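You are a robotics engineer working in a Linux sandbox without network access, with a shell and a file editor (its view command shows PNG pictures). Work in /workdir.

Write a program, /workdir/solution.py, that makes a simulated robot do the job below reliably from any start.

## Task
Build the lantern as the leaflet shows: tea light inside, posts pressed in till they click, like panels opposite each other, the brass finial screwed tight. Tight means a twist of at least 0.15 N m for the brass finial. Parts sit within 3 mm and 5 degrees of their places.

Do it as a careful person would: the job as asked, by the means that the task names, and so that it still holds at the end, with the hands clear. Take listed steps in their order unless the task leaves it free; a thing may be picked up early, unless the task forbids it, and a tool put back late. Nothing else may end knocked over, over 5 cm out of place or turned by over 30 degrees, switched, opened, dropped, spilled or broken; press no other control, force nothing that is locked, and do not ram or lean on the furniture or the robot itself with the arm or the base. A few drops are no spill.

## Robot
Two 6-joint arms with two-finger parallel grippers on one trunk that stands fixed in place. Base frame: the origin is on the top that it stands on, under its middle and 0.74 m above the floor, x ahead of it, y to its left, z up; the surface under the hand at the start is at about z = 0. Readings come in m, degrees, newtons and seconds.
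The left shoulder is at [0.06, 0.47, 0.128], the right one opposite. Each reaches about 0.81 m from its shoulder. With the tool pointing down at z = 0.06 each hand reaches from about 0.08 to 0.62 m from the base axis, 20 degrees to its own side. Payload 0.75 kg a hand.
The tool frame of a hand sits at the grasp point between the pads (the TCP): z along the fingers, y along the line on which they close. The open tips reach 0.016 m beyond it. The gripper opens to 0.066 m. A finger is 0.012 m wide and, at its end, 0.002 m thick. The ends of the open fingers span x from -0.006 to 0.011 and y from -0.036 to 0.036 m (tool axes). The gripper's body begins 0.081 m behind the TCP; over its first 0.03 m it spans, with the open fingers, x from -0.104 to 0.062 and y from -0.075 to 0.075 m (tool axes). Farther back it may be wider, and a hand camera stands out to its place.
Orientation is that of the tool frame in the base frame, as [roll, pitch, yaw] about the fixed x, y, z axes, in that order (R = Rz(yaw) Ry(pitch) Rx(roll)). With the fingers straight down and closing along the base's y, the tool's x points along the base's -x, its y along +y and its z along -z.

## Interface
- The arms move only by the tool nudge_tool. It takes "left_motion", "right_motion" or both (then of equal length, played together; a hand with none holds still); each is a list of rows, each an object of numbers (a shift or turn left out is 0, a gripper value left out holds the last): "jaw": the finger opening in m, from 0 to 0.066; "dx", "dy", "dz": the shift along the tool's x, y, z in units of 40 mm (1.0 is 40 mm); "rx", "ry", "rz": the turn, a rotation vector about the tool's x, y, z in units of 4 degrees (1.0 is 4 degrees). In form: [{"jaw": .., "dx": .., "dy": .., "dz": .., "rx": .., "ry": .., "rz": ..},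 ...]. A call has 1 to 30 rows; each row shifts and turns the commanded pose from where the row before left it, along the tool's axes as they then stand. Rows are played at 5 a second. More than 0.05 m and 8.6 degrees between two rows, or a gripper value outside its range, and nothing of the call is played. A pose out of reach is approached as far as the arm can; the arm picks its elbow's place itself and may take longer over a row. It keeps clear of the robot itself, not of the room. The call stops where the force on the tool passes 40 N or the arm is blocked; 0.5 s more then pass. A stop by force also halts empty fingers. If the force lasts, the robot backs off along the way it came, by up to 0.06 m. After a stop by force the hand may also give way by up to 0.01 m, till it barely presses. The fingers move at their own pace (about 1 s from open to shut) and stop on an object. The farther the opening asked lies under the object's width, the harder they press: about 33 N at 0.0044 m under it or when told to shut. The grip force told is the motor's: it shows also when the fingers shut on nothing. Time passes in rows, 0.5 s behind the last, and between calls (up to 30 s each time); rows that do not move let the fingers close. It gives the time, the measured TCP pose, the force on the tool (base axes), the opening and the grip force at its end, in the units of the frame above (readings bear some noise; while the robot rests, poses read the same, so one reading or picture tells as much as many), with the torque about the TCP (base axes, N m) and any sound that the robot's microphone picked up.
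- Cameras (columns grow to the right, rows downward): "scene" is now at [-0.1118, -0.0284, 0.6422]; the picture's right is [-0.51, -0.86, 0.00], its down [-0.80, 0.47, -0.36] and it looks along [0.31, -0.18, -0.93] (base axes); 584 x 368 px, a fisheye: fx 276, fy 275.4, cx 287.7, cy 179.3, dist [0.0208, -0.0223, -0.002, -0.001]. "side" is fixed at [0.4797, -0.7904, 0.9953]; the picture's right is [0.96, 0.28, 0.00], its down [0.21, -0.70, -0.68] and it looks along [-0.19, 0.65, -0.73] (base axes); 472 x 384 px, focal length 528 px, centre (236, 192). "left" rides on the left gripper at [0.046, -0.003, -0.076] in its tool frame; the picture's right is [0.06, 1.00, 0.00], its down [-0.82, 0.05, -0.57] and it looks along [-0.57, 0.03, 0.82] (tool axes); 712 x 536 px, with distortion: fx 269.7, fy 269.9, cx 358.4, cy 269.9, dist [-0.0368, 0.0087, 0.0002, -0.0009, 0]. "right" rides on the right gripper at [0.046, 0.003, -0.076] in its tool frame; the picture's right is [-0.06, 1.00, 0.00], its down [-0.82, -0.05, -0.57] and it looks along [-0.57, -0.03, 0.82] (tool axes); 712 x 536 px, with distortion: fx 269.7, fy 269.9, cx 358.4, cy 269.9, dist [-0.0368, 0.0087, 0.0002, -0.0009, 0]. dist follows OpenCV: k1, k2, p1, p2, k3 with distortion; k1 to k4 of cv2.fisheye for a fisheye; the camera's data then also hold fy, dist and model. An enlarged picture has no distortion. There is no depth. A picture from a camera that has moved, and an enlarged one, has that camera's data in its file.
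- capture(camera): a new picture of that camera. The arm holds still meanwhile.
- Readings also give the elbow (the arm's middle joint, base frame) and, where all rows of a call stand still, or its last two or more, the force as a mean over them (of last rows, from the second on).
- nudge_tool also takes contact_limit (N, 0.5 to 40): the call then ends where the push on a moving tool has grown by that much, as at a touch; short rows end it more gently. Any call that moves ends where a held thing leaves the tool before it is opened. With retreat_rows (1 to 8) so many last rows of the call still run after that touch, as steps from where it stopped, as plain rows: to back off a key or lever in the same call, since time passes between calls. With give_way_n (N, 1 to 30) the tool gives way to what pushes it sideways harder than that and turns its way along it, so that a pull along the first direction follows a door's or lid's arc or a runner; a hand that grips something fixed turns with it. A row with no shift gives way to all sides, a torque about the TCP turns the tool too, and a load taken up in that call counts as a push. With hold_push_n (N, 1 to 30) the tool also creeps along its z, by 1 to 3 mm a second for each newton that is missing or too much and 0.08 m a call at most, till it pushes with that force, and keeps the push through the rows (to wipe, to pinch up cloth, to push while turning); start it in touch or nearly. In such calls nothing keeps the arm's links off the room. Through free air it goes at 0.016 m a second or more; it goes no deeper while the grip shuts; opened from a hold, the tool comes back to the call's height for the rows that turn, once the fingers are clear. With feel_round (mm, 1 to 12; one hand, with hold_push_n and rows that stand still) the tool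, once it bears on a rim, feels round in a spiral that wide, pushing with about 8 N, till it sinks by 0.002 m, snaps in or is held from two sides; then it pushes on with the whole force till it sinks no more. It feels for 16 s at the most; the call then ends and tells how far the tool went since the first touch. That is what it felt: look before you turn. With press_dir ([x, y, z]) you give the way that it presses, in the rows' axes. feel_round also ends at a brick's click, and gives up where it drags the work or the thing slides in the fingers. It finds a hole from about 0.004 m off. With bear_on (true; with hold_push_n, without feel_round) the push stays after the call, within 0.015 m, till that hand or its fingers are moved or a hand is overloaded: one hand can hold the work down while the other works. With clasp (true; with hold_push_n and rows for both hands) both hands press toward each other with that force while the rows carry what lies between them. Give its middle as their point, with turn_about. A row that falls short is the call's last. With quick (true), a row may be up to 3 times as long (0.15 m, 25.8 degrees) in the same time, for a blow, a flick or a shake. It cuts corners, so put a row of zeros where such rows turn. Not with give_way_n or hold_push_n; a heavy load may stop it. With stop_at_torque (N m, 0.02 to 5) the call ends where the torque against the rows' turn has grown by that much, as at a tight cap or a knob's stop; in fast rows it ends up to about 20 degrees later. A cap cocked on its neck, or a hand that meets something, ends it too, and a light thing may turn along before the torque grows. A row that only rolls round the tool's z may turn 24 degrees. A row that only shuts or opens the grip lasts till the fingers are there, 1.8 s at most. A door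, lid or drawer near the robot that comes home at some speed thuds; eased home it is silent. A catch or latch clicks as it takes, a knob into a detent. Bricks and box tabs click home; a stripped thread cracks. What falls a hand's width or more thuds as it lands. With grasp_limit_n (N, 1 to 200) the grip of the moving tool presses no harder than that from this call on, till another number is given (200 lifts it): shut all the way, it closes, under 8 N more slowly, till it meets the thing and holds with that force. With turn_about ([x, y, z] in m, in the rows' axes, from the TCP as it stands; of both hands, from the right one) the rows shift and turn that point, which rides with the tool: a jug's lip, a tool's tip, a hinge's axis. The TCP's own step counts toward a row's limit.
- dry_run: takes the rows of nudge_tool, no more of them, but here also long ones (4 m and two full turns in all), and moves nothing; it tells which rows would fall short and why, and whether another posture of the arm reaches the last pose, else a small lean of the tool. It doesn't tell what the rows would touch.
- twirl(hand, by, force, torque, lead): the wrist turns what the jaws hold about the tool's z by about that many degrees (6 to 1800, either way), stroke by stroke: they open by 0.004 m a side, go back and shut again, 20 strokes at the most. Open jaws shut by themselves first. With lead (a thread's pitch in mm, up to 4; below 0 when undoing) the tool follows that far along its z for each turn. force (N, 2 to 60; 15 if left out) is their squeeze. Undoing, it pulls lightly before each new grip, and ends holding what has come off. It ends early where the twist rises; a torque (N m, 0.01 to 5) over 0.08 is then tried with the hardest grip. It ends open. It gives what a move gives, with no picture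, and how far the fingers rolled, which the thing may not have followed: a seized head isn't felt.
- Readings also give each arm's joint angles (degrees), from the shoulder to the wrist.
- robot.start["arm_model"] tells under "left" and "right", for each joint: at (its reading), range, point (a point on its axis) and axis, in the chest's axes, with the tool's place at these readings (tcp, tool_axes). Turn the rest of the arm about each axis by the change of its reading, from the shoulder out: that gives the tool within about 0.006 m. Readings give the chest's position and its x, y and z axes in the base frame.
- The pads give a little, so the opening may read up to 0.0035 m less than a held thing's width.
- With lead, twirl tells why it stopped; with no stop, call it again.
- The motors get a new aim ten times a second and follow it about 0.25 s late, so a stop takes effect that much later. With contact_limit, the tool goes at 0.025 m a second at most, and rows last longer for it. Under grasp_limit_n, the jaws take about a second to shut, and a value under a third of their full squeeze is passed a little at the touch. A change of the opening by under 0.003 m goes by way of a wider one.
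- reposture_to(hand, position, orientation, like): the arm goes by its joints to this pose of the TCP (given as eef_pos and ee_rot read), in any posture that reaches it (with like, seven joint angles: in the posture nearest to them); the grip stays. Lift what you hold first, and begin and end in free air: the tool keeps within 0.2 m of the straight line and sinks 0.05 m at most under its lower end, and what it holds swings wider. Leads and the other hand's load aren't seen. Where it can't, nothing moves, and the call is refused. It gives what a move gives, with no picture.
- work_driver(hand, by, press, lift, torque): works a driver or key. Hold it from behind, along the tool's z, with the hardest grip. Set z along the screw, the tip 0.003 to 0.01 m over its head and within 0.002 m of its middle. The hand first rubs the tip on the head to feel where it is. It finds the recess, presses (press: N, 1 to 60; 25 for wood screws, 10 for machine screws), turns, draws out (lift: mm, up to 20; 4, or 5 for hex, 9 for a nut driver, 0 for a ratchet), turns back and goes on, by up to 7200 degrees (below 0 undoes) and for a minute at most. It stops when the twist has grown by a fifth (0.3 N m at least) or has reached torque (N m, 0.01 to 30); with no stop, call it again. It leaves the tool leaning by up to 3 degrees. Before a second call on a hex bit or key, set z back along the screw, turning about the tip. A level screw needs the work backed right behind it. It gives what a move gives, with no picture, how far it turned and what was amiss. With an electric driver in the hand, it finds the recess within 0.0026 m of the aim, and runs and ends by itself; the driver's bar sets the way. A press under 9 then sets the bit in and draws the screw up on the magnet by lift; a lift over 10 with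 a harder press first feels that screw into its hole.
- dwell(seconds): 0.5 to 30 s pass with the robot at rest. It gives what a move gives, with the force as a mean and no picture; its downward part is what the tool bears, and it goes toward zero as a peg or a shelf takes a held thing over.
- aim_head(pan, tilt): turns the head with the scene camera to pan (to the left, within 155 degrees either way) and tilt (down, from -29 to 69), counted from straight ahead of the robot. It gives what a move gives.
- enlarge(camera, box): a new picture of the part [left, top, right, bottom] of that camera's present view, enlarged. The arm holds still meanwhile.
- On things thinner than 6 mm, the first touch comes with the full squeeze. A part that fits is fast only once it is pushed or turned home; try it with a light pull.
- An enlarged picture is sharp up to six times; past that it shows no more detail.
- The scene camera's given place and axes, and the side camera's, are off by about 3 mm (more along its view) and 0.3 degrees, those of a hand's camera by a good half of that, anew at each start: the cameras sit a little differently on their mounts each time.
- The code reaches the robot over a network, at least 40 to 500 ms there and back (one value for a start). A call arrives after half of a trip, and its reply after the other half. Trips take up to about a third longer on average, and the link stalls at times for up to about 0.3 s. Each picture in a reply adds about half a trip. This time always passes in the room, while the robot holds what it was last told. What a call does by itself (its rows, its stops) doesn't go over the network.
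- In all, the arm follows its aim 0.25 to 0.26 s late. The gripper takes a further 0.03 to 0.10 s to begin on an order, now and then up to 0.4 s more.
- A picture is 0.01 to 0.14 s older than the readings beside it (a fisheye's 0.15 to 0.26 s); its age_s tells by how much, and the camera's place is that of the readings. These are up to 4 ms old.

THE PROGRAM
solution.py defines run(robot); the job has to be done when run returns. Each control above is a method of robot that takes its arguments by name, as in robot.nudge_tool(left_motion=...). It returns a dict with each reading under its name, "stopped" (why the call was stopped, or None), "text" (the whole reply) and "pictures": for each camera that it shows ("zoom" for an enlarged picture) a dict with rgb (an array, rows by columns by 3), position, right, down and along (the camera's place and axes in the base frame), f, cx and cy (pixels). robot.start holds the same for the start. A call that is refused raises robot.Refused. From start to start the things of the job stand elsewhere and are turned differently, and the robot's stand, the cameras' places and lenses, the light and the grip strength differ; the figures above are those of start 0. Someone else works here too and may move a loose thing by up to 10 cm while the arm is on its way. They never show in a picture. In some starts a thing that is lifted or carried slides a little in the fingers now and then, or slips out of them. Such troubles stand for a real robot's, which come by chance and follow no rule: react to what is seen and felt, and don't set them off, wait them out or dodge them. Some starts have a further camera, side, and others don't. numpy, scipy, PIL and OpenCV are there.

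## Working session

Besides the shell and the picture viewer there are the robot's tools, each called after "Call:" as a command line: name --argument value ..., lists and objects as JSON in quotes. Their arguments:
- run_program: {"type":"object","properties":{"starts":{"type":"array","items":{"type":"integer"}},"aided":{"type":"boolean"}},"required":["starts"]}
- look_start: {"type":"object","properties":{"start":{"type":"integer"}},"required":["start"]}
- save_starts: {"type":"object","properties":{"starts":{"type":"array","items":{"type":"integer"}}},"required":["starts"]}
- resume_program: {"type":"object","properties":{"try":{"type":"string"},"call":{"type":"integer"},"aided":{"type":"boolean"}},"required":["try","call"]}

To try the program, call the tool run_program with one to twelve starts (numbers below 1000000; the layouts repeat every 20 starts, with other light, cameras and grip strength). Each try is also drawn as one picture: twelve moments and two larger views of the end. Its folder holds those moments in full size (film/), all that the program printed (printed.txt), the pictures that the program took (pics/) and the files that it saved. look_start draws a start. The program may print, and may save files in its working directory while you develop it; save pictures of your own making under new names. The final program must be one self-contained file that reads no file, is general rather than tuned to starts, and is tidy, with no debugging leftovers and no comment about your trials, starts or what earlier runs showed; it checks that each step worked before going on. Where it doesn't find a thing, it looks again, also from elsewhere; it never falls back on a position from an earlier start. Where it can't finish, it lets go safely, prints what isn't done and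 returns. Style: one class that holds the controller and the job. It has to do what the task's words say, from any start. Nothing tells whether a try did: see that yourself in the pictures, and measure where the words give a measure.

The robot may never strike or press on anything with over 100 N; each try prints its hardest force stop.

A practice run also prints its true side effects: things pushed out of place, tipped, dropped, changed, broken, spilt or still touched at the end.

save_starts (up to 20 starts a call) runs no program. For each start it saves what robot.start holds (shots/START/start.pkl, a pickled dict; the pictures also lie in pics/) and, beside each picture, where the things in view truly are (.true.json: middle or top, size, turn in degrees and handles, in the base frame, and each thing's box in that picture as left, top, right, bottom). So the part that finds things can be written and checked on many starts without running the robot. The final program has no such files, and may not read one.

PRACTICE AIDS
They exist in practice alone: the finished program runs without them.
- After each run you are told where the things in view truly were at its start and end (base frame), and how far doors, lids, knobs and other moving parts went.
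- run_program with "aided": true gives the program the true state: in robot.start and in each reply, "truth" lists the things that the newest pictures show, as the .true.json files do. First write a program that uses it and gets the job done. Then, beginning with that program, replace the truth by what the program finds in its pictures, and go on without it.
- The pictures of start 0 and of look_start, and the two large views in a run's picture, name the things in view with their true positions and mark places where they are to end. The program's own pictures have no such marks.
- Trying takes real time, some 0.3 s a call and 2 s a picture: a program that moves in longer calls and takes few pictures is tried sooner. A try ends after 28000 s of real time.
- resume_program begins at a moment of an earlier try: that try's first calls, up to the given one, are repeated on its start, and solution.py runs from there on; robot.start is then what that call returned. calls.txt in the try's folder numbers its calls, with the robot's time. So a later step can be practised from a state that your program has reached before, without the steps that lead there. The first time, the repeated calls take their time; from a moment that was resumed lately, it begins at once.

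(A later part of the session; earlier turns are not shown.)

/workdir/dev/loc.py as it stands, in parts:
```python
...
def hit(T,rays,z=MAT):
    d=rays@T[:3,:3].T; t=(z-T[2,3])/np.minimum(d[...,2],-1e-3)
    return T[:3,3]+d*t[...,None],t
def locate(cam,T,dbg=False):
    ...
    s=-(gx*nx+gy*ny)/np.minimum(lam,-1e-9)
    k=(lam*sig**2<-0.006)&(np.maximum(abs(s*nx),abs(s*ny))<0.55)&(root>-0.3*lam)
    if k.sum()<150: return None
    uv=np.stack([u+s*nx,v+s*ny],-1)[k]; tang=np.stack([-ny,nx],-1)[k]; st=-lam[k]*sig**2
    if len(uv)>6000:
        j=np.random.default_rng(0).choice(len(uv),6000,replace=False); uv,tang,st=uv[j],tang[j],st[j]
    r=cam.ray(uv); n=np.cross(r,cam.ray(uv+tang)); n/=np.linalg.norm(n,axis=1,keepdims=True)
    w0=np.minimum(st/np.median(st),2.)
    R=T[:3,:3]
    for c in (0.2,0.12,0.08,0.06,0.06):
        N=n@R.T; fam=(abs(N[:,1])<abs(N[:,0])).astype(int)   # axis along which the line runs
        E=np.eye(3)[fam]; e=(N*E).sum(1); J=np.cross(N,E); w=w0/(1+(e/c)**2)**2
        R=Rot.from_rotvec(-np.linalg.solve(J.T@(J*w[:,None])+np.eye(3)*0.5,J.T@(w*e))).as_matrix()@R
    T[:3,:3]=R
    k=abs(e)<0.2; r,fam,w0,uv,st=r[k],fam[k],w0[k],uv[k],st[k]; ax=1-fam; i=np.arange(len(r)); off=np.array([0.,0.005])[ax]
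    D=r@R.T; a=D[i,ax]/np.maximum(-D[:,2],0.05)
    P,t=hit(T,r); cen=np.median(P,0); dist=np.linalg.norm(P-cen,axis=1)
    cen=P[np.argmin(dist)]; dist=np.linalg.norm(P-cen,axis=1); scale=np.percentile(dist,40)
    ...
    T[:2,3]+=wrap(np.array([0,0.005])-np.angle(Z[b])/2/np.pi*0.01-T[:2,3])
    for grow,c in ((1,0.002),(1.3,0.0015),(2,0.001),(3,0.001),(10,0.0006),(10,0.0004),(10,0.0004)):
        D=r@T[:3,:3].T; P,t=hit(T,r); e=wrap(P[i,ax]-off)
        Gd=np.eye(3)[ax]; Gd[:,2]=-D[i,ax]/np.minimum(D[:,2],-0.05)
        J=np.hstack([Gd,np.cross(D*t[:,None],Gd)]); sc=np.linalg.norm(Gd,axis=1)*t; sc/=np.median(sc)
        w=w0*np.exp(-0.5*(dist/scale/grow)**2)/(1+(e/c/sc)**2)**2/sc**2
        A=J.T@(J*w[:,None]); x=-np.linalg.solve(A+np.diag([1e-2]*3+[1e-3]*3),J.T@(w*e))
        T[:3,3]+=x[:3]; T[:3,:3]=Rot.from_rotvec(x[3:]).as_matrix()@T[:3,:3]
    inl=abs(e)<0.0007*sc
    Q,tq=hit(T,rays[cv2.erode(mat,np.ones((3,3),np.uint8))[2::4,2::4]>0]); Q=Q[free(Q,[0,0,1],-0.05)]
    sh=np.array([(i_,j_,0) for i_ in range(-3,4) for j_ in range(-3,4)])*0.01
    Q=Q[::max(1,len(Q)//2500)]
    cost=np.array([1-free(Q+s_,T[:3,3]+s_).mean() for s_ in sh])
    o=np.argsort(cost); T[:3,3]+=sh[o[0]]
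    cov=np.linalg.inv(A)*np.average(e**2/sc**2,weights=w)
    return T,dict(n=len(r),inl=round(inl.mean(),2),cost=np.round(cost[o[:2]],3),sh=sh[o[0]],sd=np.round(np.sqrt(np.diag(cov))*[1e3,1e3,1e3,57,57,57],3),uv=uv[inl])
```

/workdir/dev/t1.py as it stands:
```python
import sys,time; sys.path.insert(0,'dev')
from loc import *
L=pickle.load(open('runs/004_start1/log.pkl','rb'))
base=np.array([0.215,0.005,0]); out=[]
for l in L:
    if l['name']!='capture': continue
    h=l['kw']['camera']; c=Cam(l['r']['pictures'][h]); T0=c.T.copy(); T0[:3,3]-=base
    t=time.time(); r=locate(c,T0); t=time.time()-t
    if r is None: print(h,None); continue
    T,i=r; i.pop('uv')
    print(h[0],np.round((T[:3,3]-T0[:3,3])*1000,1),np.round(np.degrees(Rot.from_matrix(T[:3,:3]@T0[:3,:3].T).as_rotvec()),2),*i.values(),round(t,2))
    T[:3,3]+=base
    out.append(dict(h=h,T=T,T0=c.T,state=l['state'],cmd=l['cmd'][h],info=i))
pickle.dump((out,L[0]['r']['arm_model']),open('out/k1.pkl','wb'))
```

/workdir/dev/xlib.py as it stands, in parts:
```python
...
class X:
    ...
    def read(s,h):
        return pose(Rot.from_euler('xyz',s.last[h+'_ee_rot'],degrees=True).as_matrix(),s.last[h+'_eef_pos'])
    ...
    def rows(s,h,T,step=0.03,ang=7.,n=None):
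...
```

```bash
cd /workdir; python3 - <<'E'
s=open('dev/loc.py').read()
a=s.index("    R=T[:3,:3]\n    for c in (0.2"); b=s.index("    inl=abs(e)<0.0007*sc")
new='''    N=n@T[:3,:3].T; ax=(abs(N[:,1])>abs(N[:,0])).astype(int)
    k=np.minimum(abs(N[:,0]),abs(N[:,1]))<0.22
    r,ax,w0,uv=r[k],ax[k],w0[k],uv[k]; i=np.arange(len(r)); off=np.array([0.,0.005])[ax]
    wrap=lambda x:(x+0.005)%0.01-0.005
    P0,t0=hit(T,r); T0=T.copy()
    seeds=P0[::max(1,len(r)//60)]; near=np.linalg.norm(P0[None]-seeds[:,None],axis=2)<0.025
    merit=np.minimum(near@(w0*(ax==0)*t0),near@(w0*(ax==1)*t0)); best=None
    for attempt in range(3):
        j=np.argmax(merit); cen=seeds[j]; patch=near[j]; merit=merit*(np.linalg.norm(seeds-cen,axis=1)>0.03)
        goal=np.zeros(len(r)); K=np.stack(np.meshgrid(*[np.arange(-0.18,0.181,0.02)]*2),-1).reshape(-1,2)
        for a in (0,1):
            m=patch&(ax==a); q=(P0[m]-cen)[:,:2]; ph=(K+np.eye(2)[a])@q.T
            Z=np.exp(2j*np.pi*ph/0.01)@w0[m]; b=np.argmax(abs(Z))
            shift=wrap([0,0.005][a]-np.angle(Z[b])/2/np.pi*0.01-cen[a]); goal[m]=cen[a]+shift+ph[b]
        patch=patch&(abs(wrap(goal-off))<0.002); goal=goal-wrap(goal-off); T=T0.copy()
        prior=np.diag([1/0.02**2]*3+[1/0.07**2]*3)
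        for it in range(14):
            D=r@T[:3,:3].T; P,t=hit(T,r)
            Gd=np.eye(3)[ax]; Gd[:,2]=-D[i,ax]/np.minimum(D[:,2],-0.05)
            J=np.hstack([Gd,np.cross(D*t[:,None],Gd)]); sc=np.linalg.norm(Gd,axis=1)*t/cam.f*sig
            if it<3: e=P[i,ax]-goal; w=w0*patch/sc**2/(1+(e/0.003)**2)
            else:
                e=wrap(P[i,ax]-off); sd=np.sqrt(((J@np.linalg.inv(A))*J).sum(1))
                w=w0*(sd<0.001)/sc**2/(1+e**2/((0.6*sc)**2+sd**2))**2
            A=J.T@(J*w[:,None])+prior
            x0=np.r_[T[:3,3]-T0[:3,3],Rot.from_matrix(T[:3,:3]@T0[:3,:3].T).as_rotvec()]
            x=-np.linalg.solve(A,J.T@(w*e)+prior@x0)
            T[:3,3]+=x[:3]; T[:3,:3]=Rot.from_rotvec(x[3:]).as_matrix()@T[:3,:3]
        inl=abs(e)<np.minimum(0.8*sc,0.001)
        if inl.mean()>0.7: break
    else: return None
'''
s=s[:a]+new+s[s.index("    Q,tq=hit(T,rays["):]
s=s.replace("*np.average(e**2/sc**2,weights=w)","")
open('dev/loc.py','w').write(s)
E
python3 dev/t1.py
```

```text
l [5.3 6.1 2.5] [ 2.65  0.88 -1.04] 5697 0.98 [0.004 0.019] [0.01 0.02 0.  ] [0.178 0.137 0.089 0.027 0.038 0.012] 0.29
l [5.3 5.4 4.1] [ 2.18  1.69 -1.05] 5599 0.96 [0.001 0.02 ] [0.   0.02 0.  ] [0.26  0.179 0.126 0.035 0.048 0.012] 0.2
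l [3.1 6.8 2.4] [ 2.09  1.47 -1.11] 5536 0.97 [0.005 0.024] [0.   0.02 0.  ] [0.136 0.121 0.114 0.032 0.028 0.014] 0.2
l [ 3.8  7.2 -0.1] [ 2.11  0.75 -1.57] 4998 0.96 [0.003 0.025] [-0.01  0.01  0.  ] [0.167 0.129 0.136 0.032 0.033 0.019] 0.19
l [5.5 4.2 5.2] [ 2.52  1.59 -0.46] 5782 0.96 [0.003 0.023] [0.   0.02 0.  ] [0.213 0.129 0.078 0.023 0.039 0.01 ] 0.2
l [6.3 4.1 7. ] [ 0.91  1.94 -1.55] 5766 0.98 [0.007 0.025] [-0.01  0.01  0.  ] [0.256 0.164 0.088 0.029 0.044 0.012] 0.21
l [5.9 5.2 3.2] [ 2.07  1.76 -1.02] 5744 0.96 [0.    0.019] [0.   0.01 0.  ] [0.272 0.136 0.111 0.026 0.052 0.011] 0.21
l [5.1 5.4 3.3] [ 2.65  1.01 -1.09] 5700 0.98 [0.003 0.015] [0.   0.02 0.  ] [0.275 0.186 0.096 0.033 0.05  0.012] 0.22
l [2.7 6.5 0.8] [ 2.84  0.51 -0.81] 5525 0.96 [0.002 0.016] [0.   0.02 0.  ] [0.213 0.174 0.135 0.034 0.04  0.014] 0.21
l [4.2 6.4 0.6] [ 1.71  0.95 -1.74] 5427 0.97 [0.004 0.013] [0.   0.02 0.  ] [0.182 0.132 0.123 0.033 0.034 0.016] 0.19
l [4.4 3.4 6.1] [ 2.32  1.52 -0.84] 5814 0.96 [0.002 0.018] [-0.01  0.02  0.  ] [0.323 0.178 0.101 0.029 0.055 0.012] 0.2
l [5.6 2.4 6.7] [ 2.35  1.6  -0.72] 5789 0.98 [0.005 0.018] [-0.01  0.02  0.  ] [0.239 0.196 0.122 0.033 0.04  0.012] 0.2
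l [5.6 5.9 2.7] [ 2.81  0.82 -0.97] 5685 0.98 [0.002 0.019] [0.   0.02 0.  ] [0.192 0.168 0.105 0.036 0.04  0.012] 0.23
l [4.7 5.9 3.2] [ 2.33  1.44 -1.06] 5696 0.98 [0.011 0.025] [0.   0.02 0.  ] [0.167 0.144 0.073 0.029 0.034 0.011] 0.23
l [ 3.2  7.  -1.1] [ 2.93  0.11 -0.55] 5515 0.97 [0.007 0.024] [0.01 0.02 0.  ] [0.17  0.172 0.104 0.031 0.035 0.014] 0.23
l [ 3.1  6.8 -1.5] [ 2.91  0.38 -0.18] 5640 0.97 [0.005 0.013] [0.   0.02 0.  ] [0.245 0.228 0.137 0.039 0.048 0.021] 0.21
l [3.6 3.8 5.6] [ 2.1   1.39 -1.17] 5667 0.96 [0.001 0.013] [-0.01  0.02  0.  ] [0.267 0.163 0.122 0.026 0.045 0.012] 0.2
l [4.4 2.6 6.1] [2.63 1.66 0.31] 5311 0.97 [0.006 0.022] [-0.01  0.03  0.  ] [0.282 0.249 0.167 0.047 0.048 0.015] 0.2
l [5.  5.6 3.6] [ 2.39  1.32 -0.96] 5680 0.96 [0.003 0.023] [0.   0.02 0.  ] [0.211 0.153 0.075 0.03  0.04  0.011] 0.21
l [5.2 5.1 4.1] [ 2.35  1.54 -1.08] 5674 0.97 [0.004 0.018] [-0.01  0.02  0.  ] [0.256 0.189 0.09  0.035 0.045 0.012] 0.22
l [4.9 6.  1.8] [ 2.49  1.02 -1.29] 5644 0.97 [0.012 0.017] [0.   0.02 0.  ] [0.207 0.223 0.193 0.05  0.037 0.017] 0.22
l [5.5 5.8 0.8] [ 2.02  0.84 -1.82] 5265 0.96 [0.008 0.011] [0.   0.02 0.  ] [0.237 0.219 0.236 0.053 0.042 0.021] 0.18
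l [5.1 3.7 5.5] [ 2.16  2.11 -0.23] 5791 0.94 [0.003 0.024] [-0.01  0.02  0.  ] [0.254 0.154 0.167 0.028 0.041 0.013] 0.2
l [4.4 2.  7. ] [2.43 1.86 0.08] 5621 0.98 [0.006 0.017] [-0.01  0.02  0.  ] [0.272 0.244 0.158 0.043 0.043 0.015] 0.19
l [2.3 5.1 3.3] [ 2.34  1.11 -1.1 ] 5797 0.98 [0.004 0.02 ] [0.   0.02 0.  ] [0.258 0.183 0.092 0.032 0.045 0.011] 0.21
l [2.5 4.5 2.5] [ 2.18  1.36 -1.  ] 5599 0.98 [0.004 0.013] [0.   0.01 0.  ] [0.256 0.116 0.076 0.023 0.057 0.01 ] 0.24
r [ 3.6 -1.2  1.9] [-1.41 -0.41 -0.08] 5324 0.93 [0.    0.068] [ 0.01 -0.01  0.  ] [0.211 0.135 0.105 0.024 0.041 0.011] 0.18
r [ 2.9 -1.8  1.9] [-1.38 -0.33  0.05] 3594 0.93 [0.002 0.06 ] [ 0.   -0.01  0.  ] [0.185 0.176 0.12  0.037 0.037 0.014] 0.17
r [ 5.8 -1.   1.2] [-1.21 -0.18 -0.17] 5639 0.97 [0.001 0.067] [ 0.01 -0.01  0.  ] [0.183 0.135 0.11  0.027 0.035 0.013] 0.2
r [ 7.7 -0.7  2. ] [-0.76 -0.67 -0.41] 5171 0.94 [0.003 0.038] [0.01 0.   0.  ] [0.135 0.114 0.11  0.023 0.029 0.014] 0.19
r [ 4.6 -1.   0.6] [-1.88 -0.06  0.27] 4299 0.98 [0.001 0.027] [ 0.   -0.01  0.  ] [0.229 0.148 0.119 0.025 0.037 0.013] 0.19
r [ 1.9 -0.6  1.7] [-1.74 -0.7  -0.06] 5821 0.98 [0.    0.031] [ 0.01 -0.01  0.  ] [0.303 0.188 0.152 0.032 0.05  0.014] 0.2
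r [ 1.8 -1.   2.8] [-1.59 -0.31 -0.17] 5660 0.96 [0.001 0.021] [ 0.01 -0.01  0.  ] [0.276 0.175 0.111 0.034 0.05  0.014] 0.2
r [ 1.9 -1.   2.7] [-1.46 -0.49 -0.28] 5633 0.94 [0.001 0.021] [ 0.   -0.01  0.  ] [0.289 0.199 0.152 0.036 0.051 0.013] 0.19
r [ 4.4 -1.4  0.4] [-1.04 -1.   -0.64] 5435 0.99 [0.001 0.013] [ 0.01 -0.01  0.  ] [0.389 0.196 0.196 0.032 0.079 0.018] 0.2
r [ 7.  -1.3  3.3] [-0.54 -1.   -0.82] 5323 0.99 [0.01  0.025] [ 0.01 -0.01  0.  ] [0.218 0.235 0.181 0.036 0.05  0.023] 0.21
r [4.3 0.2 1.2] [-1.9   0.12  0.14] 5373 0.99 [0.006 0.06 ] [ 0.   -0.01  0.  ] [0.19  0.132 0.08  0.026 0.034 0.011] 0.21
r [ 3.9 -0.6  0.1] [-2.07  0.29  0.67] 4009 0.99 [0.003 0.033] [ 0.   -0.01  0.  ] [0.263 0.176 0.114 0.031 0.044 0.014] 0.16
r [ 2.  -0.4  2.8] [-1.47 -0.44 -0.33] 5784 0.96 [0.    0.023] [ 0.   -0.01  0.  ] [0.28  0.181 0.114 0.032 0.049 0.012] 0.24
r [ 1.3 -0.6  2.8] [-1.57 -0.32 -0.37] 5643 0.95 [0.    0.018] [ 0.   -0.01  0.  ] [0.319 0.204 0.102 0.036 0.054 0.013] 0.21
r [ 6.6 -1.4  1.6] [-1.02 -0.46 -0.38] 5554 0.94 [0.001 0.061] [ 0.01 -0.01  0.  ] [0.198 0.147 0.13  0.028 0.037 0.013] 0.27
r [2.9 0.8 1.1] [-1.43  0.85  0.68] 5517 0.97 [0.002 0.034] [ 0.   -0.01  0.  ] [0.236 0.175 0.166 0.041 0.039 0.019] 0.26
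r [ 2.6 -1.6  2.8] [-1.48 -0.58 -0.34] 5652 0.94 [0.    0.051] [ 0.01 -0.01  0.  ] [0.223 0.137 0.118 0.023 0.037 0.011] 0.21
r [ 3.7 -0.8  0.3] [-1.93 -0.12  0.51] 5143 0.99 [0.    0.034] [ 0.   -0.01  0.  ] [0.274 0.19  0.117 0.033 0.048 0.014] 0.17
r [ 4.9 -0.9  0.8] [-1.43 -0.37 -0.03] 5793 0.99 [0.004 0.058] [ 0.01 -0.01  0.  ] [0.169 0.127 0.077 0.027 0.035 0.011] 0.21
r [ 0.2 -0.7  2.8] [-1.49 -0.35 -0.63] 5705 0.97 [0.001 0.024] [ 0.   -0.01  0.  ] [0.291 0.225 0.074 0.041 0.052 0.012] 0.2
r [ 1.3 -0.2  1.7] [-1.61  0.27  0.47] 5615 0.97 [0.003 0.014] [ 0.   -0.01  0.  ] [0.182 0.149 0.085 0.036 0.038 0.014] 0.25
r [4.  0.2 1.8] [-1.35  0.14  0.32] 5443 0.95 [0.    0.033] [ 0.   -0.01  0.  ] [0.18  0.163 0.146 0.037 0.034 0.017] 0.23
r [ 1.6 -1.8  2.9] [-1.29 -0.89 -0.45] 5278 0.96 [0.001 0.059] [ 0.01 -0.01  0.  ] [0.24  0.147 0.113 0.024 0.041 0.011] 0.21
r [ 2.9 -0.6  1.4] [-1.81 -0.6   0.39] 5825 0.98 [0.001 0.035] [ 0.   -0.01  0.  ] [0.233 0.161 0.151 0.032 0.045 0.014] 0.21
r [ 2.1 -0.9  2.1] [-1.62 -0.16 -0.17] 5652 0.94 [0.001 0.034] [ 0.   -0.01  0.  ] [0.254 0.155 0.091 0.027 0.045 0.011] 0.22
r [ 1.5 -0.7  3.1] [-1.41 -0.59 -0.23] 5646 0.98 [0.002 0.019] [ 0.   -0.01  0.  ] [0.178 0.19  0.097 0.039 0.037 0.011] 0.22
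```

```bash
cd /workdir; cat > dev/k1.py <<'E'
import pickle,numpy as np
from scipy.spatial.transform import Rotation as Rot
np.set_printoptions(precision=2,suppress=True,linewidth=200)
import sys
out,AM=pickle.load(open(sys.argv[1] if len(sys.argv)>1 else 'out/k1.pkl','rb'))
J6=[0,1,3,4,5,6]
def chain(m,q):
    R=np.eye(3); p=np.zeros(3); A=[];P=[]
    for j in J6:
        a=np.array(m['axis'][j]); c=np.array(m['point'][j])+[0,0,0.128]
        A.append(R@a); P.append(R@c+p)
        r=Rot.from_rotvec(a/np.linalg.norm(a)*np.radians(q[j]-m['at'][j])).as_matrix()
        p=R@(c-r@c)+p; R=R@r
    return np.array(A),np.array(P),R@(np.array(m['tcp'])+[0,0,0.128])+p,R@np.array(m['tool_axes']).T
for h in('left','right'):
    D=[o for o in out if o['h']==h]; m=AM[h]; rows=[]
    for o in D:
        s=o['state']; q=s[h+'_joint angles']; A,P,tcp,R=chain(m,q)
        Rr=Rot.from_euler('xyz',s[h+'_ee_rot'],degrees=True).as_matrix()
        c=o['T0'][:3,3]; J=np.vstack([np.cross(A,c-P).T,A.T])
        e=np.r_[o['T'][:3,3]-c,Rot.from_matrix(o['T'][:3,:3]@o['T0'][:3,:3].T).as_rotvec()]
        ms=[(1,0.8,(P[1]+P[2])/2),(2,0.35,(P[2]+P[3])/2),(3,0.4,(P[3]+P[4])/2),(4,0.15,P[5]),(5,0.6,tcp+Rr@[0,0,-0.11])]
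        tau=np.array([sum(A[j]@np.cross(x-P[j],[0,0,-9.81*mm]) for k,mm,x in ms if k>=j) for j in range(6)])
        dq=np.degrees(np.linalg.solve(J,e))
        rows.append((J,e,tau,Rr,q))
        print(h[0],np.array(q)[J6],'fk',(tcp-s[h+'_eef_pos'])*1e3,'dq',dq,'tau',tau[1:5])
    W=np.array([1e3/0.2]*3+[57.3/0.05]*3)
    for name in ('off+X','+grav','+sign','+base'):
        M=[];b=[]
        for J,e,tau,Rr,q in rows:
            X=np.zeros((6,6)); X[:3,:3]=Rr; X[3:,3:]=Rr
            cols=[J*np.radians(1),X*([1e-3]*3+[np.radians(1)]*3)]
            if name!='off+X': cols.append((J*tau*np.radians(1))[:,1:5])
            if name in('+sign','+base'): cols.append((J*np.tanh(tau/0.05)*np.radians(1))[:,3:5])
            if name=='+base': cols.append(np.eye(6)[:,:3]*1e-3)
            M.append(np.hstack(cols)*W[:,None]); b.append(e*W)
        M=np.vstack(M); b=np.concatenate(b); n=M.shape[1]; pr=np.ones(n)/3; pr[9:12]=1/0.2
        x=np.linalg.solve(M.T@M+np.diag(pr**2),M.T@b); r=(b-M@x).reshape(-1,6)*([.2]*3+[.05]*3)
        print(name,'rms',np.sqrt((r**2).mean(0)),'x',x)
    print(r)
E
python3 dev/k1.py
```

```text
l [71.8 26.2 62.  -0.4 92.3  1.9] fk [-0.3   0.11 -0.22] dq [-0.72  0.46 -0.79 -0.01  3.11 -1.78] tau [ 6.99  3.52  0.01 -0.01]
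l [ 53.8  15.2  71.8  -0.1  93.4 -35.4] fk [ 0.37  0.28 -0.24] dq [-0.91  0.94 -1.79  0.06  3.61 -1.97] tau [ 6.06  3.52  0.   -0.01]
l [ 47.9  -3.1 105.6   4.9  58.3 -14.5] fk [0.33 0.07 0.46] dq [-1.03  0.45 -0.96  0.31  3.21 -2.06] tau [ 4.48  3.67 -0.05  0.22]
l [ 61.7 -17.9 121.4  19.4  52.2 -41.2] fk [ 0.02  0.02 -0.34] dq [-1.45  0.13 -0.24  0.46  3.14 -2.43] tau [ 3.06  3.72 -0.17  0.26]
l [ 65.2  18.8  71.1 -10.3 107.2 -30.9] fk [-0.45  0.02 -0.21] dq [-0.87  0.74 -1.42 -0.22  3.34 -2.05] tau [ 6.18  3.33  0.12 -0.2 ]
l [ 45.   22.2  69.   19.8 118.8  35.7] fk [-0.04  0.02 -0.5 ] dq [-0.71  1.25 -2.52  0.12  3.87 -1.18] tau [ 6.33  3.19 -0.2  -0.32]
l [ 51.5  13.9  74.3  -0.3  92.4 -58.1] fk [ 0.18  0.33 -0.29] dq [-1.01  1.01 -1.83  0.06  3.52 -2.04] tau [ 5.94  3.52  0.   -0.01]
l [68.8 24.9 55.6 -0.2 99.5 -7.2] fk [ 0.15  0.02 -0.19] dq [-0.7   0.79 -1.47 -0.01  3.51 -1.81] tau [ 6.84  3.48  0.   -0.  ]
l [68.8 -3.4 95.5 -3.9 68.8 11.3] fk [ 0.05  0.04 -0.77] dq [-0.6   0.28 -0.46  0.02  2.91 -1.71] tau [4.53 3.75 0.04 0.22]
l [ 53.9  -7.1 107.7  25.4  60.3 -58.1] fk [ 0.17 -0.16 -0.04] dq [-1.28  0.37 -0.62  0.18  3.23 -1.96] tau [ 4.12  3.71 -0.25  0.19]
l [ 63.1  13.4  73.4  -0.9 113.1  -2.7] fk [ 0.31 -0.08  0.38] dq [-0.64  0.82 -1.54 -0.26  3.45 -1.64] tau [ 5.67  3.29  0.01 -0.23]
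l [ 68.8  19.2  70.5  -0.1 125.1   0. ] fk [-0.35 -0.05  0.36] dq [-0.69  0.76 -1.43 -0.35  3.43 -1.74] tau [ 6.03  3.14  0.   -0.39]
l [ 73.4  12.7  81.6  -0.6  86.5 -22.4] fk [ 0.09 -0.05 -0.13] dq [-0.84  0.39 -0.62 -0.03  3.14 -1.85] tau [ 5.82  3.51  0.01 -0.01]
l [60.9 25.9 61.8 -0.2 92.5 10.9] fk [ 0.16 -0.11  0.06] dq [-0.76  0.79 -1.48  0.12  3.41 -1.82] tau [ 6.97  3.53  0.   -0.  ]
l [ 77.3  11.6  80.9 -11.4  71.7  34.7] fk [-0.22  0.26 -0.71] dq [-0.47  0.11  0.06 -0.08  2.46 -1.59] tau [5.92 3.71 0.13 0.18]
l [ 70.5   8.2  83.9 -19.6  65.4  41.8] fk [0.35 0.2  0.28] dq [-0.55  0.24 -0.17  0.1   2.41 -1.76] tau [5.69 3.79 0.21 0.24]
l [ 62.5   4.7  85.5   7.4 108.2  23.4] fk [-0.17  0.07 -0.4 ] dq [-0.57  0.66 -1.23 -0.19  3.27 -1.4 ] tau [ 4.88  3.31 -0.08 -0.21]
l [ 64.1   2.7  95.9 -23.1 108.2 -42.6] fk [-0.07  0.39 -0.14] dq [-0.92  0.68 -1.21 -0.42  3.08 -2.14] tau [ 4.56  3.19  0.25 -0.29]
l [ 60.4   2.1  91.8  -0.3  87.  -44.1] fk [ 0.19 -0.15 -0.09] dq [-0.99  0.53 -1.01 -0.06  3.2  -1.97] tau [ 4.83  3.51  0.   -0.01]
l [59.  18.7 65.4  0.  96.   0.2] fk [ 0.22  0.18 -0.73] dq [-0.82  1.04 -1.93  0.11  3.69 -1.89] tau [ 6.35  3.51  0.   -0.  ]
l [ 57.5  18.7  67.5   6.9  75.2 -21.5] fk [-0.18  0.37  0.06] dq [-0.78  0.85 -1.62  0.11  3.65 -1.73] tau [ 6.58  3.74 -0.08  0.22]
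l [ 52.5  21.6  64.5  23.   75.1 -51.7] fk [ 0.    0.09 -0.14] dq [-0.86  0.98 -1.79 -0.02  3.75 -1.4 ] tau [ 6.83  3.74 -0.26  0.21]
l [ 51.    5.4  83.5 -16.6 101.9 -58.8] fk [0.15 0.39 0.17] dq [-0.97  1.07 -2.   -0.18  3.43 -2.32] tau [ 5.03  3.4   0.19 -0.12]
l [ 61.4   5.6  88.9 -17.9 114.8 -32.3] fk [ 0.31  0.24 -0.12] dq [-0.82  0.82 -1.53 -0.46  3.31 -2.08] tau [ 4.84  3.19  0.19 -0.32]
l [62.7 13.8 70.3 -0.2 96.1 33.2] fk [-0.05 -0.13 -0.16] dq [-0.47  0.62 -1.2  -0.09  3.17 -1.59] tau [ 5.92  3.51  0.   -0.  ]
l [57.  11.7 84.2  0.  84.6 51.7] fk [0.23 0.18 0.13] dq [-0.54  0.71 -1.24 -0.06  3.1  -1.54] tau [ 5.73  3.51 -0.   -0.01]
off+X rms [0.72 1.05 0.96 0.1  0.13 0.09] x [-0.64  0.88 -0.88 -0.11  2.62 -1.6   2.05  0.66 -3.36  0.1   0.07  0.03]
+grav rms [0.68 1.06 0.84 0.12 0.13 0.07] x [-0.65  1.04 -1.57 -0.1   2.56 -1.63  1.94  0.56 -3.55  0.1   0.08  0.02 -0.03  0.21 -0.69 -0.25]
+sign rms [0.67 1.06 0.85 0.12 0.13 0.08] x [-0.65  1.04 -1.54 -0.11  2.56 -1.63  1.94  0.54 -3.55  0.1   0.08  0.03 -0.03  0.2  -0.89 -0.64  0.04  0.1 ]
+base rms [0.68 0.38 0.78 0.09 0.08 0.07] x [-0.21  0.51 -0.23 -0.08  2.2  -1.2   1.96 -0.24 -2.55  0.08 -0.01  0.03 -0.    0.07 -0.29 -0.25  0.03  0.02  4.71 -0.14  2.59]
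[[ 0.05  0.06 -0.69  0.09  0.02 -0.04]
 [ 0.67 -0.23  0.79 -0.04  0.07 -0.04]
 [ 0.95  0.09  0.96 -0.09  0.    0.07]
 [-0.43  0.64 -0.73 -0.06 -0.02  0.04]
 [ 0.36  0.23 -0.24  0.01  0.05  0.06]
 [ 0.99  0.33  0.88 -0.21 -0.07 -0.04]
 [ 0.78 -0.13  0.44 -0.12  0.04 -0.01]
 [-0.24 -0.34  0.02  0.12  0.03 -0.09]
 [-1.16 -0.09 -0.45  0.13 -0.1   0.02]
 [-0.19  0.3   0.27 -0.11 -0.09  0.07]
 [-0.68 -0.37 -0.1   0.06 -0.1   0.04]
 [-0.52  0.23 -0.56  0.03 -0.05  0.03]
 [-0.44  0.07 -0.97  0.18  0.03  0.03]
 [ 0.94 -0.04  0.1  -0.02  0.13 -0.05]
 [-0.94  0.58 -1.76  0.07 -0.14 -0.  ]
 [-0.19  0.45 -0.99 -0.01 -0.05  0.  ]
 [-1.14 -0.14 -0.46  0.03 -0.12  0.04]
 [-0.13  0.49 -0.7   0.03  0.01  0.2 ]
 [-0.38  0.19 -0.09 -0.01 -0.05  0.05]
 [ 1.17 -0.55  0.68  0.03  0.14 -0.07]
 [ 0.43 -0.91  1.39  0.12  0.01 -0.06]
 [ 0.23 -0.81  1.6   0.09 -0.1  -0.07]
 [ 0.67  0.07  0.83 -0.08  0.06  0.06]
 [-0.17 -0.01 -0.06  0.03 -0.02  0.16]
 [-0.94  0.07  0.14 -0.03 -0.1  -0.09]
 [ 0.33 -0.18 -0.29 -0.05 -0.06  0.03]]
r [70.4 -4.7 98.9 -0.4 85.9 -8.8] fk [-0.03 -0.11 -0.23] dq [-0.34  0.48 -0.7  -0.86  1.4  -0.21] tau [ 4.17  3.52  0.   -0.  ]
r [ 68.7  -5.2 104.7  -0.4  80.8 -33.4] fk [-0.07  0.19  0.22] dq [-0.27  0.33 -0.5  -0.82  1.33 -0.19] tau [ 4.08  3.48  0.01 -0.  ]
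r [ 62.4 -17.2 113.   -8.8  66.2  26.1] fk [-0.35  0.35 -0.27] dq [-0.85  0.75 -0.91 -0.45  1.04 -0.84] tau [3.13 3.72 0.1  0.21]
r [ 76.2 -18.9 121.3 -26.   59.3  57.4] fk [0.28 0.03 0.24] dq [-1.28  0.41 -0.73 -0.41  0.51 -1.16] tau [2.92 3.68 0.25 0.18]
r [ 49.8  -3.4  99.   11.6 100.4  36.6] fk [-0.18  0.08  0.27] dq [-0.27  0.91 -1.06 -1.32  1.59 -0.1 ] tau [ 4.11  3.33 -0.13 -0.18]
r [ 60.2  12.7  79.9  -1.  122.1  -0.9] fk [-0.48  0.41 -0.44] dq [-0.01  0.4  -0.48 -1.41  1.24  0.12] tau [ 5.45  3.14  0.01 -0.39]
r [ 64.8   8.1  82.8  -0.5  89.7 -40.4] fk [ 0.07  0.25 -0.23] dq [-0.01  0.55 -1.   -0.96  1.76  0.16] tau [ 5.41  3.52  0.01 -0.01]
r [ 71.3  10.1  75.8  -0.6  94.4 -22.3] fk [0.24 0.22 0.21] dq [-0.05  0.52 -0.99 -0.94  1.7   0.15] tau [ 5.59  3.52  0.01 -0.  ]
r [ 65.9  11.5  76.9 -17.8  82.3  61.6] fk [-0.32  0.06  0.18] dq [-0.21  0.37 -0.61 -1.37  0.87  0.14] tau [5.84 3.64 0.21 0.11]
r [ 81.5  19.5  70.4 -29.9  85.6  80.9] fk [-0.5   0.15  0.09] dq [-0.58  0.21 -0.88 -1.05  1.03 -0.32] tau [6.5  3.58 0.34 0.05]
r [ 44.1   6.2  91.1   4.7 101.1  14.1] fk [ 0.14  0.27 -0.24] dq [-0.04  1.11 -1.39 -1.27  1.69  0.12] tau [ 5.    3.29 -0.05 -0.21]
r [ 39.8   3.3  96.7  19.3 109.3  34.3] fk [-0.18 -0.12  0.03] dq [-0.    1.02 -1.13 -1.45  1.71  0.16] tau [ 4.58  3.15 -0.21 -0.32]
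r [ 69.1  17.6  65.7  -0.7  97.2 -16. ] fk [-0.25  0.21 -0.09] dq [-0.04  0.73 -1.39 -0.94  1.89  0.16] tau [ 6.25  3.5   0.01 -0.01]
r [ 64.8  17.5  64.6  -0.6  98.2 -32.1] fk [ 0.12 -0.15  0.19] dq [ 0.04  0.73 -1.38 -0.97  1.93  0.26] tau [ 6.23  3.49  0.01 -0.  ]
r [ 72.3 -16.9 110.  -13.2  71.5  39.6] fk [-0.05  0.01  0.13] dq [-1.07  0.47 -0.73 -0.49  0.92 -0.93] tau [3.15 3.71 0.15 0.18]
r [ 39.1 -11.3 108.1  19.1  59.  -40.9] fk [ 0.02 -0.06  0.51] dq [-0.01  1.18 -1.5  -0.67  1.98  0.03] tau [ 3.78  3.79 -0.19  0.26]
r [ 66.2  -1.3  95.3 -10.1 103.4 -29.6] fk [ 0.11  0.22 -0.11] dq [-0.24  0.33 -0.49 -1.13  1.29 -0.05] tau [ 4.3   3.32  0.12 -0.2 ]
r [ 48.2  11.9  83.8  17.5 114.3  31.7] fk [-0.03  0.45 -0.32] dq [-0.09  0.82 -1.05 -1.41  1.64  0.04] tau [ 5.41  3.17 -0.19 -0.33]
r [62.1 11.6 83.7 -0.3 85.5 40.2] fk [ 0.18 -0.1  -0.24] dq [-0.36  0.73 -1.15 -1.01  1.51 -0.25] tau [ 5.72  3.51  0.   -0.01]
r [ 66.8  36.3  35.7  -0.5 108.5 -41. ] fk [0.04 0.02 0.25] dq [ 0.12  1.25 -2.56 -0.96  2.54  0.43] tau [ 7.56  3.35  0.   -0.  ]
r [ 56.9  10.6  86.4  16.   71.5 -54.4] fk [-0.04  0.21  0.08] dq [ 0.05  0.74 -1.33 -0.78  2.09  0.27] tau [ 5.76  3.64 -0.18  0.13]
r [ 66.1 -13.7 112.2   4.5  51.9 -10. ] fk [0.24 0.01 0.24] dq [-0.55  0.83 -1.25 -0.02  1.76 -0.85] tau [ 3.59  3.83 -0.04  0.34]
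r [ 75.3   8.6  81.9 -10.9 106.7 -31.6] fk [0.34 0.18 0.27] dq [-0.07  0.15 -0.33 -1.14  1.25  0.17] tau [ 5.26  3.33  0.12 -0.2 ]
r [ 62.   14.1  85.4  11.  112.9  19.9] fk [-0.04  0.27  0.33] dq [-0.04  0.55 -0.79 -1.39  1.56  0.11] tau [ 5.56  3.12 -0.12 -0.36]
r [ 57.6  -2.7  93.8  -0.5  89.3 -38.6] fk [-0.06 -0.07 -0.42] dq [-0.03  0.6  -0.84 -1.01  1.52  0.14] tau [ 4.37  3.52  0.01 -0.01]
r [ 74.3  22.8  66.7  -0.7  90.8 -26.7] fk [-0.38  0.16  0.56] dq [ 0.03  0.56 -1.23 -0.94  1.87  0.24] tau [ 6.72  3.53  0.01 -0.  ]
off+X rms [0.87 1.04 0.67 0.24 0.21 0.13] x [-0.07  0.25 -0.82 -1.29  1.79  0.07 -2.34  0.1   1.69 -0.29 -0.05  0.09]
+grav rms [0.81 1.15 0.42 0.2  0.22 0.12] x [-0.07  0.58 -1.01 -1.31  1.75  0.07 -2.37  0.12  1.38 -0.31 -0.1   0.09 -0.06  0.07  0.14 -0.45]
+sign rms [0.81 1.14 0.41 0.21 0.22 0.12] x [-0.07  0.58 -1.03 -1.3   1.77  0.06 -2.45  0.11  1.38 -0.3  -0.13  0.09 -0.06  0.08  0.77  0.03 -0.12 -0.13]
+base rms [0.42 0.34 0.42 0.07 0.1  0.04] x [ 0.72 -0.1   0.66 -1.12  1.57  0.89 -2.04  0.76  1.73 -0.16 -0.09  0.01 -0.01 -0.22 -0.19  0.25  0.03 -0.06  7.01 -0.58  0.79]
[[-0.16 -0.05  0.13  0.06  0.07  0.03]
 [-0.12 -0.44 -0.09  0.17  0.06  0.05]
 [-0.01 -0.41 -0.15 -0.01  0.03  0.03]
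 [ 0.09 -0.04  0.19  0.04  0.09 -0.01]
 [-0.04  0.34  0.21 -0.04  0.06  0.02]
 [-0.85 -0.3  -0.47  0.05 -0.    0.02]
 [ 0.09  0.06  0.4  -0.01 -0.02  0.  ]
 [-0.23  0.29  0.41  0.01 -0.01 -0.  ]
 [-1.1  -0.31 -1.51 -0.02 -0.39 -0.07]
 [ 0.89  0.5   0.34  0.04  0.07 -0.07]
 [ 0.33  0.21 -0.24 -0.11  0.09  0.05]
 [ 0.    0.06 -0.23 -0.13  0.11  0.08]
 [ 0.16  0.43  0.4  -0.    0.   -0.  ]
 [ 0.09  0.2   0.31 -0.04 -0.03 -0.02]
 [ 0.14 -0.43  0.21  0.04  0.07 -0.01]
 [ 0.43 -0.64 -0.44 -0.15  0.08  0.01]
 [-0.15 -0.45  0.43  0.07  0.06  0.04]
 [ 0.2  -0.28 -0.42  0.04  0.05  0.05]
 [ 0.4  -0.06 -0.35  0.04  0.05  0.06]
 [ 0.32  0.32  0.12  0.06 -0.05 -0.09]
 [ 0.51 -0.16 -0.35 -0.01  0.07 -0.02]
 [ 0.37  0.42  0.32 -0.02  0.1   0.01]
 [-0.53 -0.04  0.26  0.11 -0.02  0.02]
 [-0.56  0.42  0.07  0.04  0.06  0.03]
 [-0.28 -0.23  0.01 -0.02 -0.07  0.01]
 [ 0.04  0.6   0.45  0.03 -0.02 -0.02]]
```

```bash
cd /workdir; cat > dev/k2.py <<'E'
import pickle,numpy as np
from scipy.spatial.transform import Rotation as Rot
from scipy.optimize import minimize
np.set_printoptions(precision=2,suppress=True,linewidth=220)
import sys
J6=[0,1,3,4,5,6]
def chain(m,q):
    R=np.eye(3); p=np.zeros(3); A=[];P=[];F=[np.eye(3)]
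    for j in J6:
        a=np.array(m['axis'][j]); c=np.array(m['point'][j])+[0,0,0.128]
        A.append(R@a); P.append(R@c+p)
        r=Rot.from_rotvec(a/np.linalg.norm(a)*np.radians(q[j]-m['at'][j])).as_matrix()
        p=R@(c-r@c)+p; R=R@r; F.append(R)
    return np.array(A),np.array(P),R@(np.array(m['tcp'])+[0,0,0.128])+p,R@np.array(m['tool_axes']).T,F
sets=[]
for f in sys.argv[1:]:
  out,AM=pickle.load(open(f,'rb'))
  for h in('left','right'):
    D=[o for o in out if o['h']==h]; m=AM[h]; G={}; b=[]
    for o in D:
        s=o['state']; q=s[h+'_joint angles']; A,P,tcp,R,F=chain(m,q); qq=np.radians(np.array(q)[J6])
        Rr=Rot.from_euler('xyz',s[h+'_ee_rot'],degrees=True).as_matrix()
        c=o['T0'][:3,3]; J=np.vstack([np.cross(A,c-P).T,A.T])*np.radians(1)
        b.append(np.r_[o['T'][:3,3]-c,Rot.from_matrix(o['T'][:3,:3]@o['T0'][:3,:3].T).as_rotvec()])
        ms=[(1,0.8,(P[1]+P[2])/2),(2,0.35,(P[2]+P[3])/2),(3,0.4,(P[3]+P[4])/2),(4,0.15,P[5]),(5,0.6,tcp+Rr@[0,0,-0.11])]
        tau=np.array([sum(A[j]@np.cross(x-P[j],[0,0,-9.81*mm]) for k,mm,x in ms if k>=j) for j in range(6)])
        tr=lambda R: np.vstack([R*1e-3,np.zeros((3,3))])
        ro=lambda R,p: np.vstack([np.cross(R.T,c-p).T,R])*np.radians(1)
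        Jt=np.vstack([np.cross(A,tcp-P).T,A.T]); ft=Jt.T@np.r_[s[h+'_wrist_force'],s[h+'_wrist_torque']]
        g=dict(off=J,xt=tr(Rr),xr=ro(Rr,c),grav=(J*tau)[:,1:3],gravw=(J*tau)[:,3:5],sign=(J*np.tanh(tau/0.05))[:,3:5],bt=tr(np.eye(3)),br=ro(np.eye(3),P[0]),
          lt=np.hstack([tr(F[k]) for k in range(1,6)]),lr=np.hstack([ro(F[k],P[k]) for k in range(1,6)]),
          ecc=np.hstack([J*np.sin(qq),J*np.cos(qq)]),ecc2=np.hstack([J*np.sin(2*qq),J*np.cos(2*qq)]),ecc4=np.hstack([J*np.sin(4*qq),J*np.cos(4*qq)]),gain=J*qq,fric=J*ft/np.array([3,3,2,.3,.3,.1]),tcp=ro(Rr,tcp),wr=ro(np.eye(3),tcp))
        for k,v in g.items(): G.setdefault(k,[]).append(v)
    W=np.tile([1e3]*3+[57.3]*3,len(D))
    sets.append(({k:np.vstack(v)*W[:,None] for k,v in G.items()},np.concatenate(b)*W))
keys=list(sets[0][0]); KK=[[G[k]@G[k].T for k in keys] for G,b in sets]
def cov(i,x): 
    n=len(sets[i][1])//6; s=np.exp(2*x)
    return sum(a*k for a,k in zip(s,KK[i]))+np.diag(np.tile([s[-2]]*3+[s[-1]]*3,n))
def nll(x):
    t=0
    for i,(G,b) in enumerate(sets):
        C=cov(i,x); L=np.linalg.cholesky(C); y=np.linalg.solve(L,b); t+=0.5*y@y+np.log(np.diag(L)).sum()
    return t
r=minimize(nll,np.log(np.r_[np.full(len(keys),0.5),0.3,0.05]),method='L-BFGS-B',bounds=[(-7,3)]*(len(keys)+2))
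print(r.fun,dict(zip(keys+['np','nr'],np.round(np.exp(r.x),3).tolist())))
for i,(G,b) in enumerate(sets):
    Ci=np.linalg.inv(cov(i,r.x)); a=Ci@b
    loo=np.array([np.linalg.solve(Ci[6*j:6*j+6,6*j:6*j+6],a[6*j:6*j+6]) for j in range(len(b)//6)])
    print('loo',np.sqrt((loo**2).mean(0)))
    for k,s in zip(keys,np.exp(r.x)):
        if s>0.02: print('  ',k,s*s*G[k].T@a)
E
time python3 dev/k2.py out/k1.pkl
```

```text
-332.5680526101176 {'off': 1.056, 'xt': 1.658, 'xr': 0.121, 'grav': 0.014, 'gravw': 0.002, 'sign': 0.025, 'bt': 4.043, 'br': 0.435, 'lt': 0.822, 'lr': 0.087, 'ecc': 0.001, 'ecc2': 0.001, 'ecc4': 0.001, 'gain': 0.001, 'fric': 0.001, 'tcp': 0.01, 'wr': 0.118, 'np': 0.334, 'nr': 0.056}
loo [0.35 0.33 0.32 0.07 0.06 0.04]
   off [-0.37  0.51  0.2   0.42  2.29 -1.21]
   xt [ 1.98 -0.06 -1.74]
   xr [ 0.15 -0.03  0.02]
   sign [ 0.01 -0.01]
   bt [7.48 3.28 2.23]
   br [-0.05 -0.76  0.06]
   lt [ 0.01 -0.67  0.09 -0.05 -0.6   0.7   0.37 -1.15 -0.18  0.45 -1.18 -0.86 -0.09 -0.47  0.42]
   lr [ 0.04 -0.05  0.    0.01 -0.01 -0.11 -0.   -0.01 -0.1   0.01  0.01 -0.03  0.01  0.02 -0.01]
   wr [-0.06  0.14  0.01]
loo [0.55 0.29 0.4  0.05 0.1  0.03]
   off [ 0.56 -0.26 -0.22 -1.34  1.59  0.8 ]
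   xt [-2.06  0.86  1.82]
   xr [-0.15 -0.1   0.01]
   sign [-0.03 -0.02]
   bt [ 4.53 -1.19  0.44]
   br [-0.    0.41  0.09]
   lt [ 0.   -0.16  0.02  0.25  0.14  0.7   0.31  0.21 -0.3  -0.22  0.61  0.34 -0.21  0.62 -0.46]
   lr [-0.04 -0.06  0.   -0.03 -0.04 -0.14  0.   -0.02  0.01 -0.01  0.   -0.03 -0.03 -0.01 -0.01]
   wr [-0.    0.03  0.15]
real	0m21.325s
user	0m38.291s
sys	0m2.299s
```

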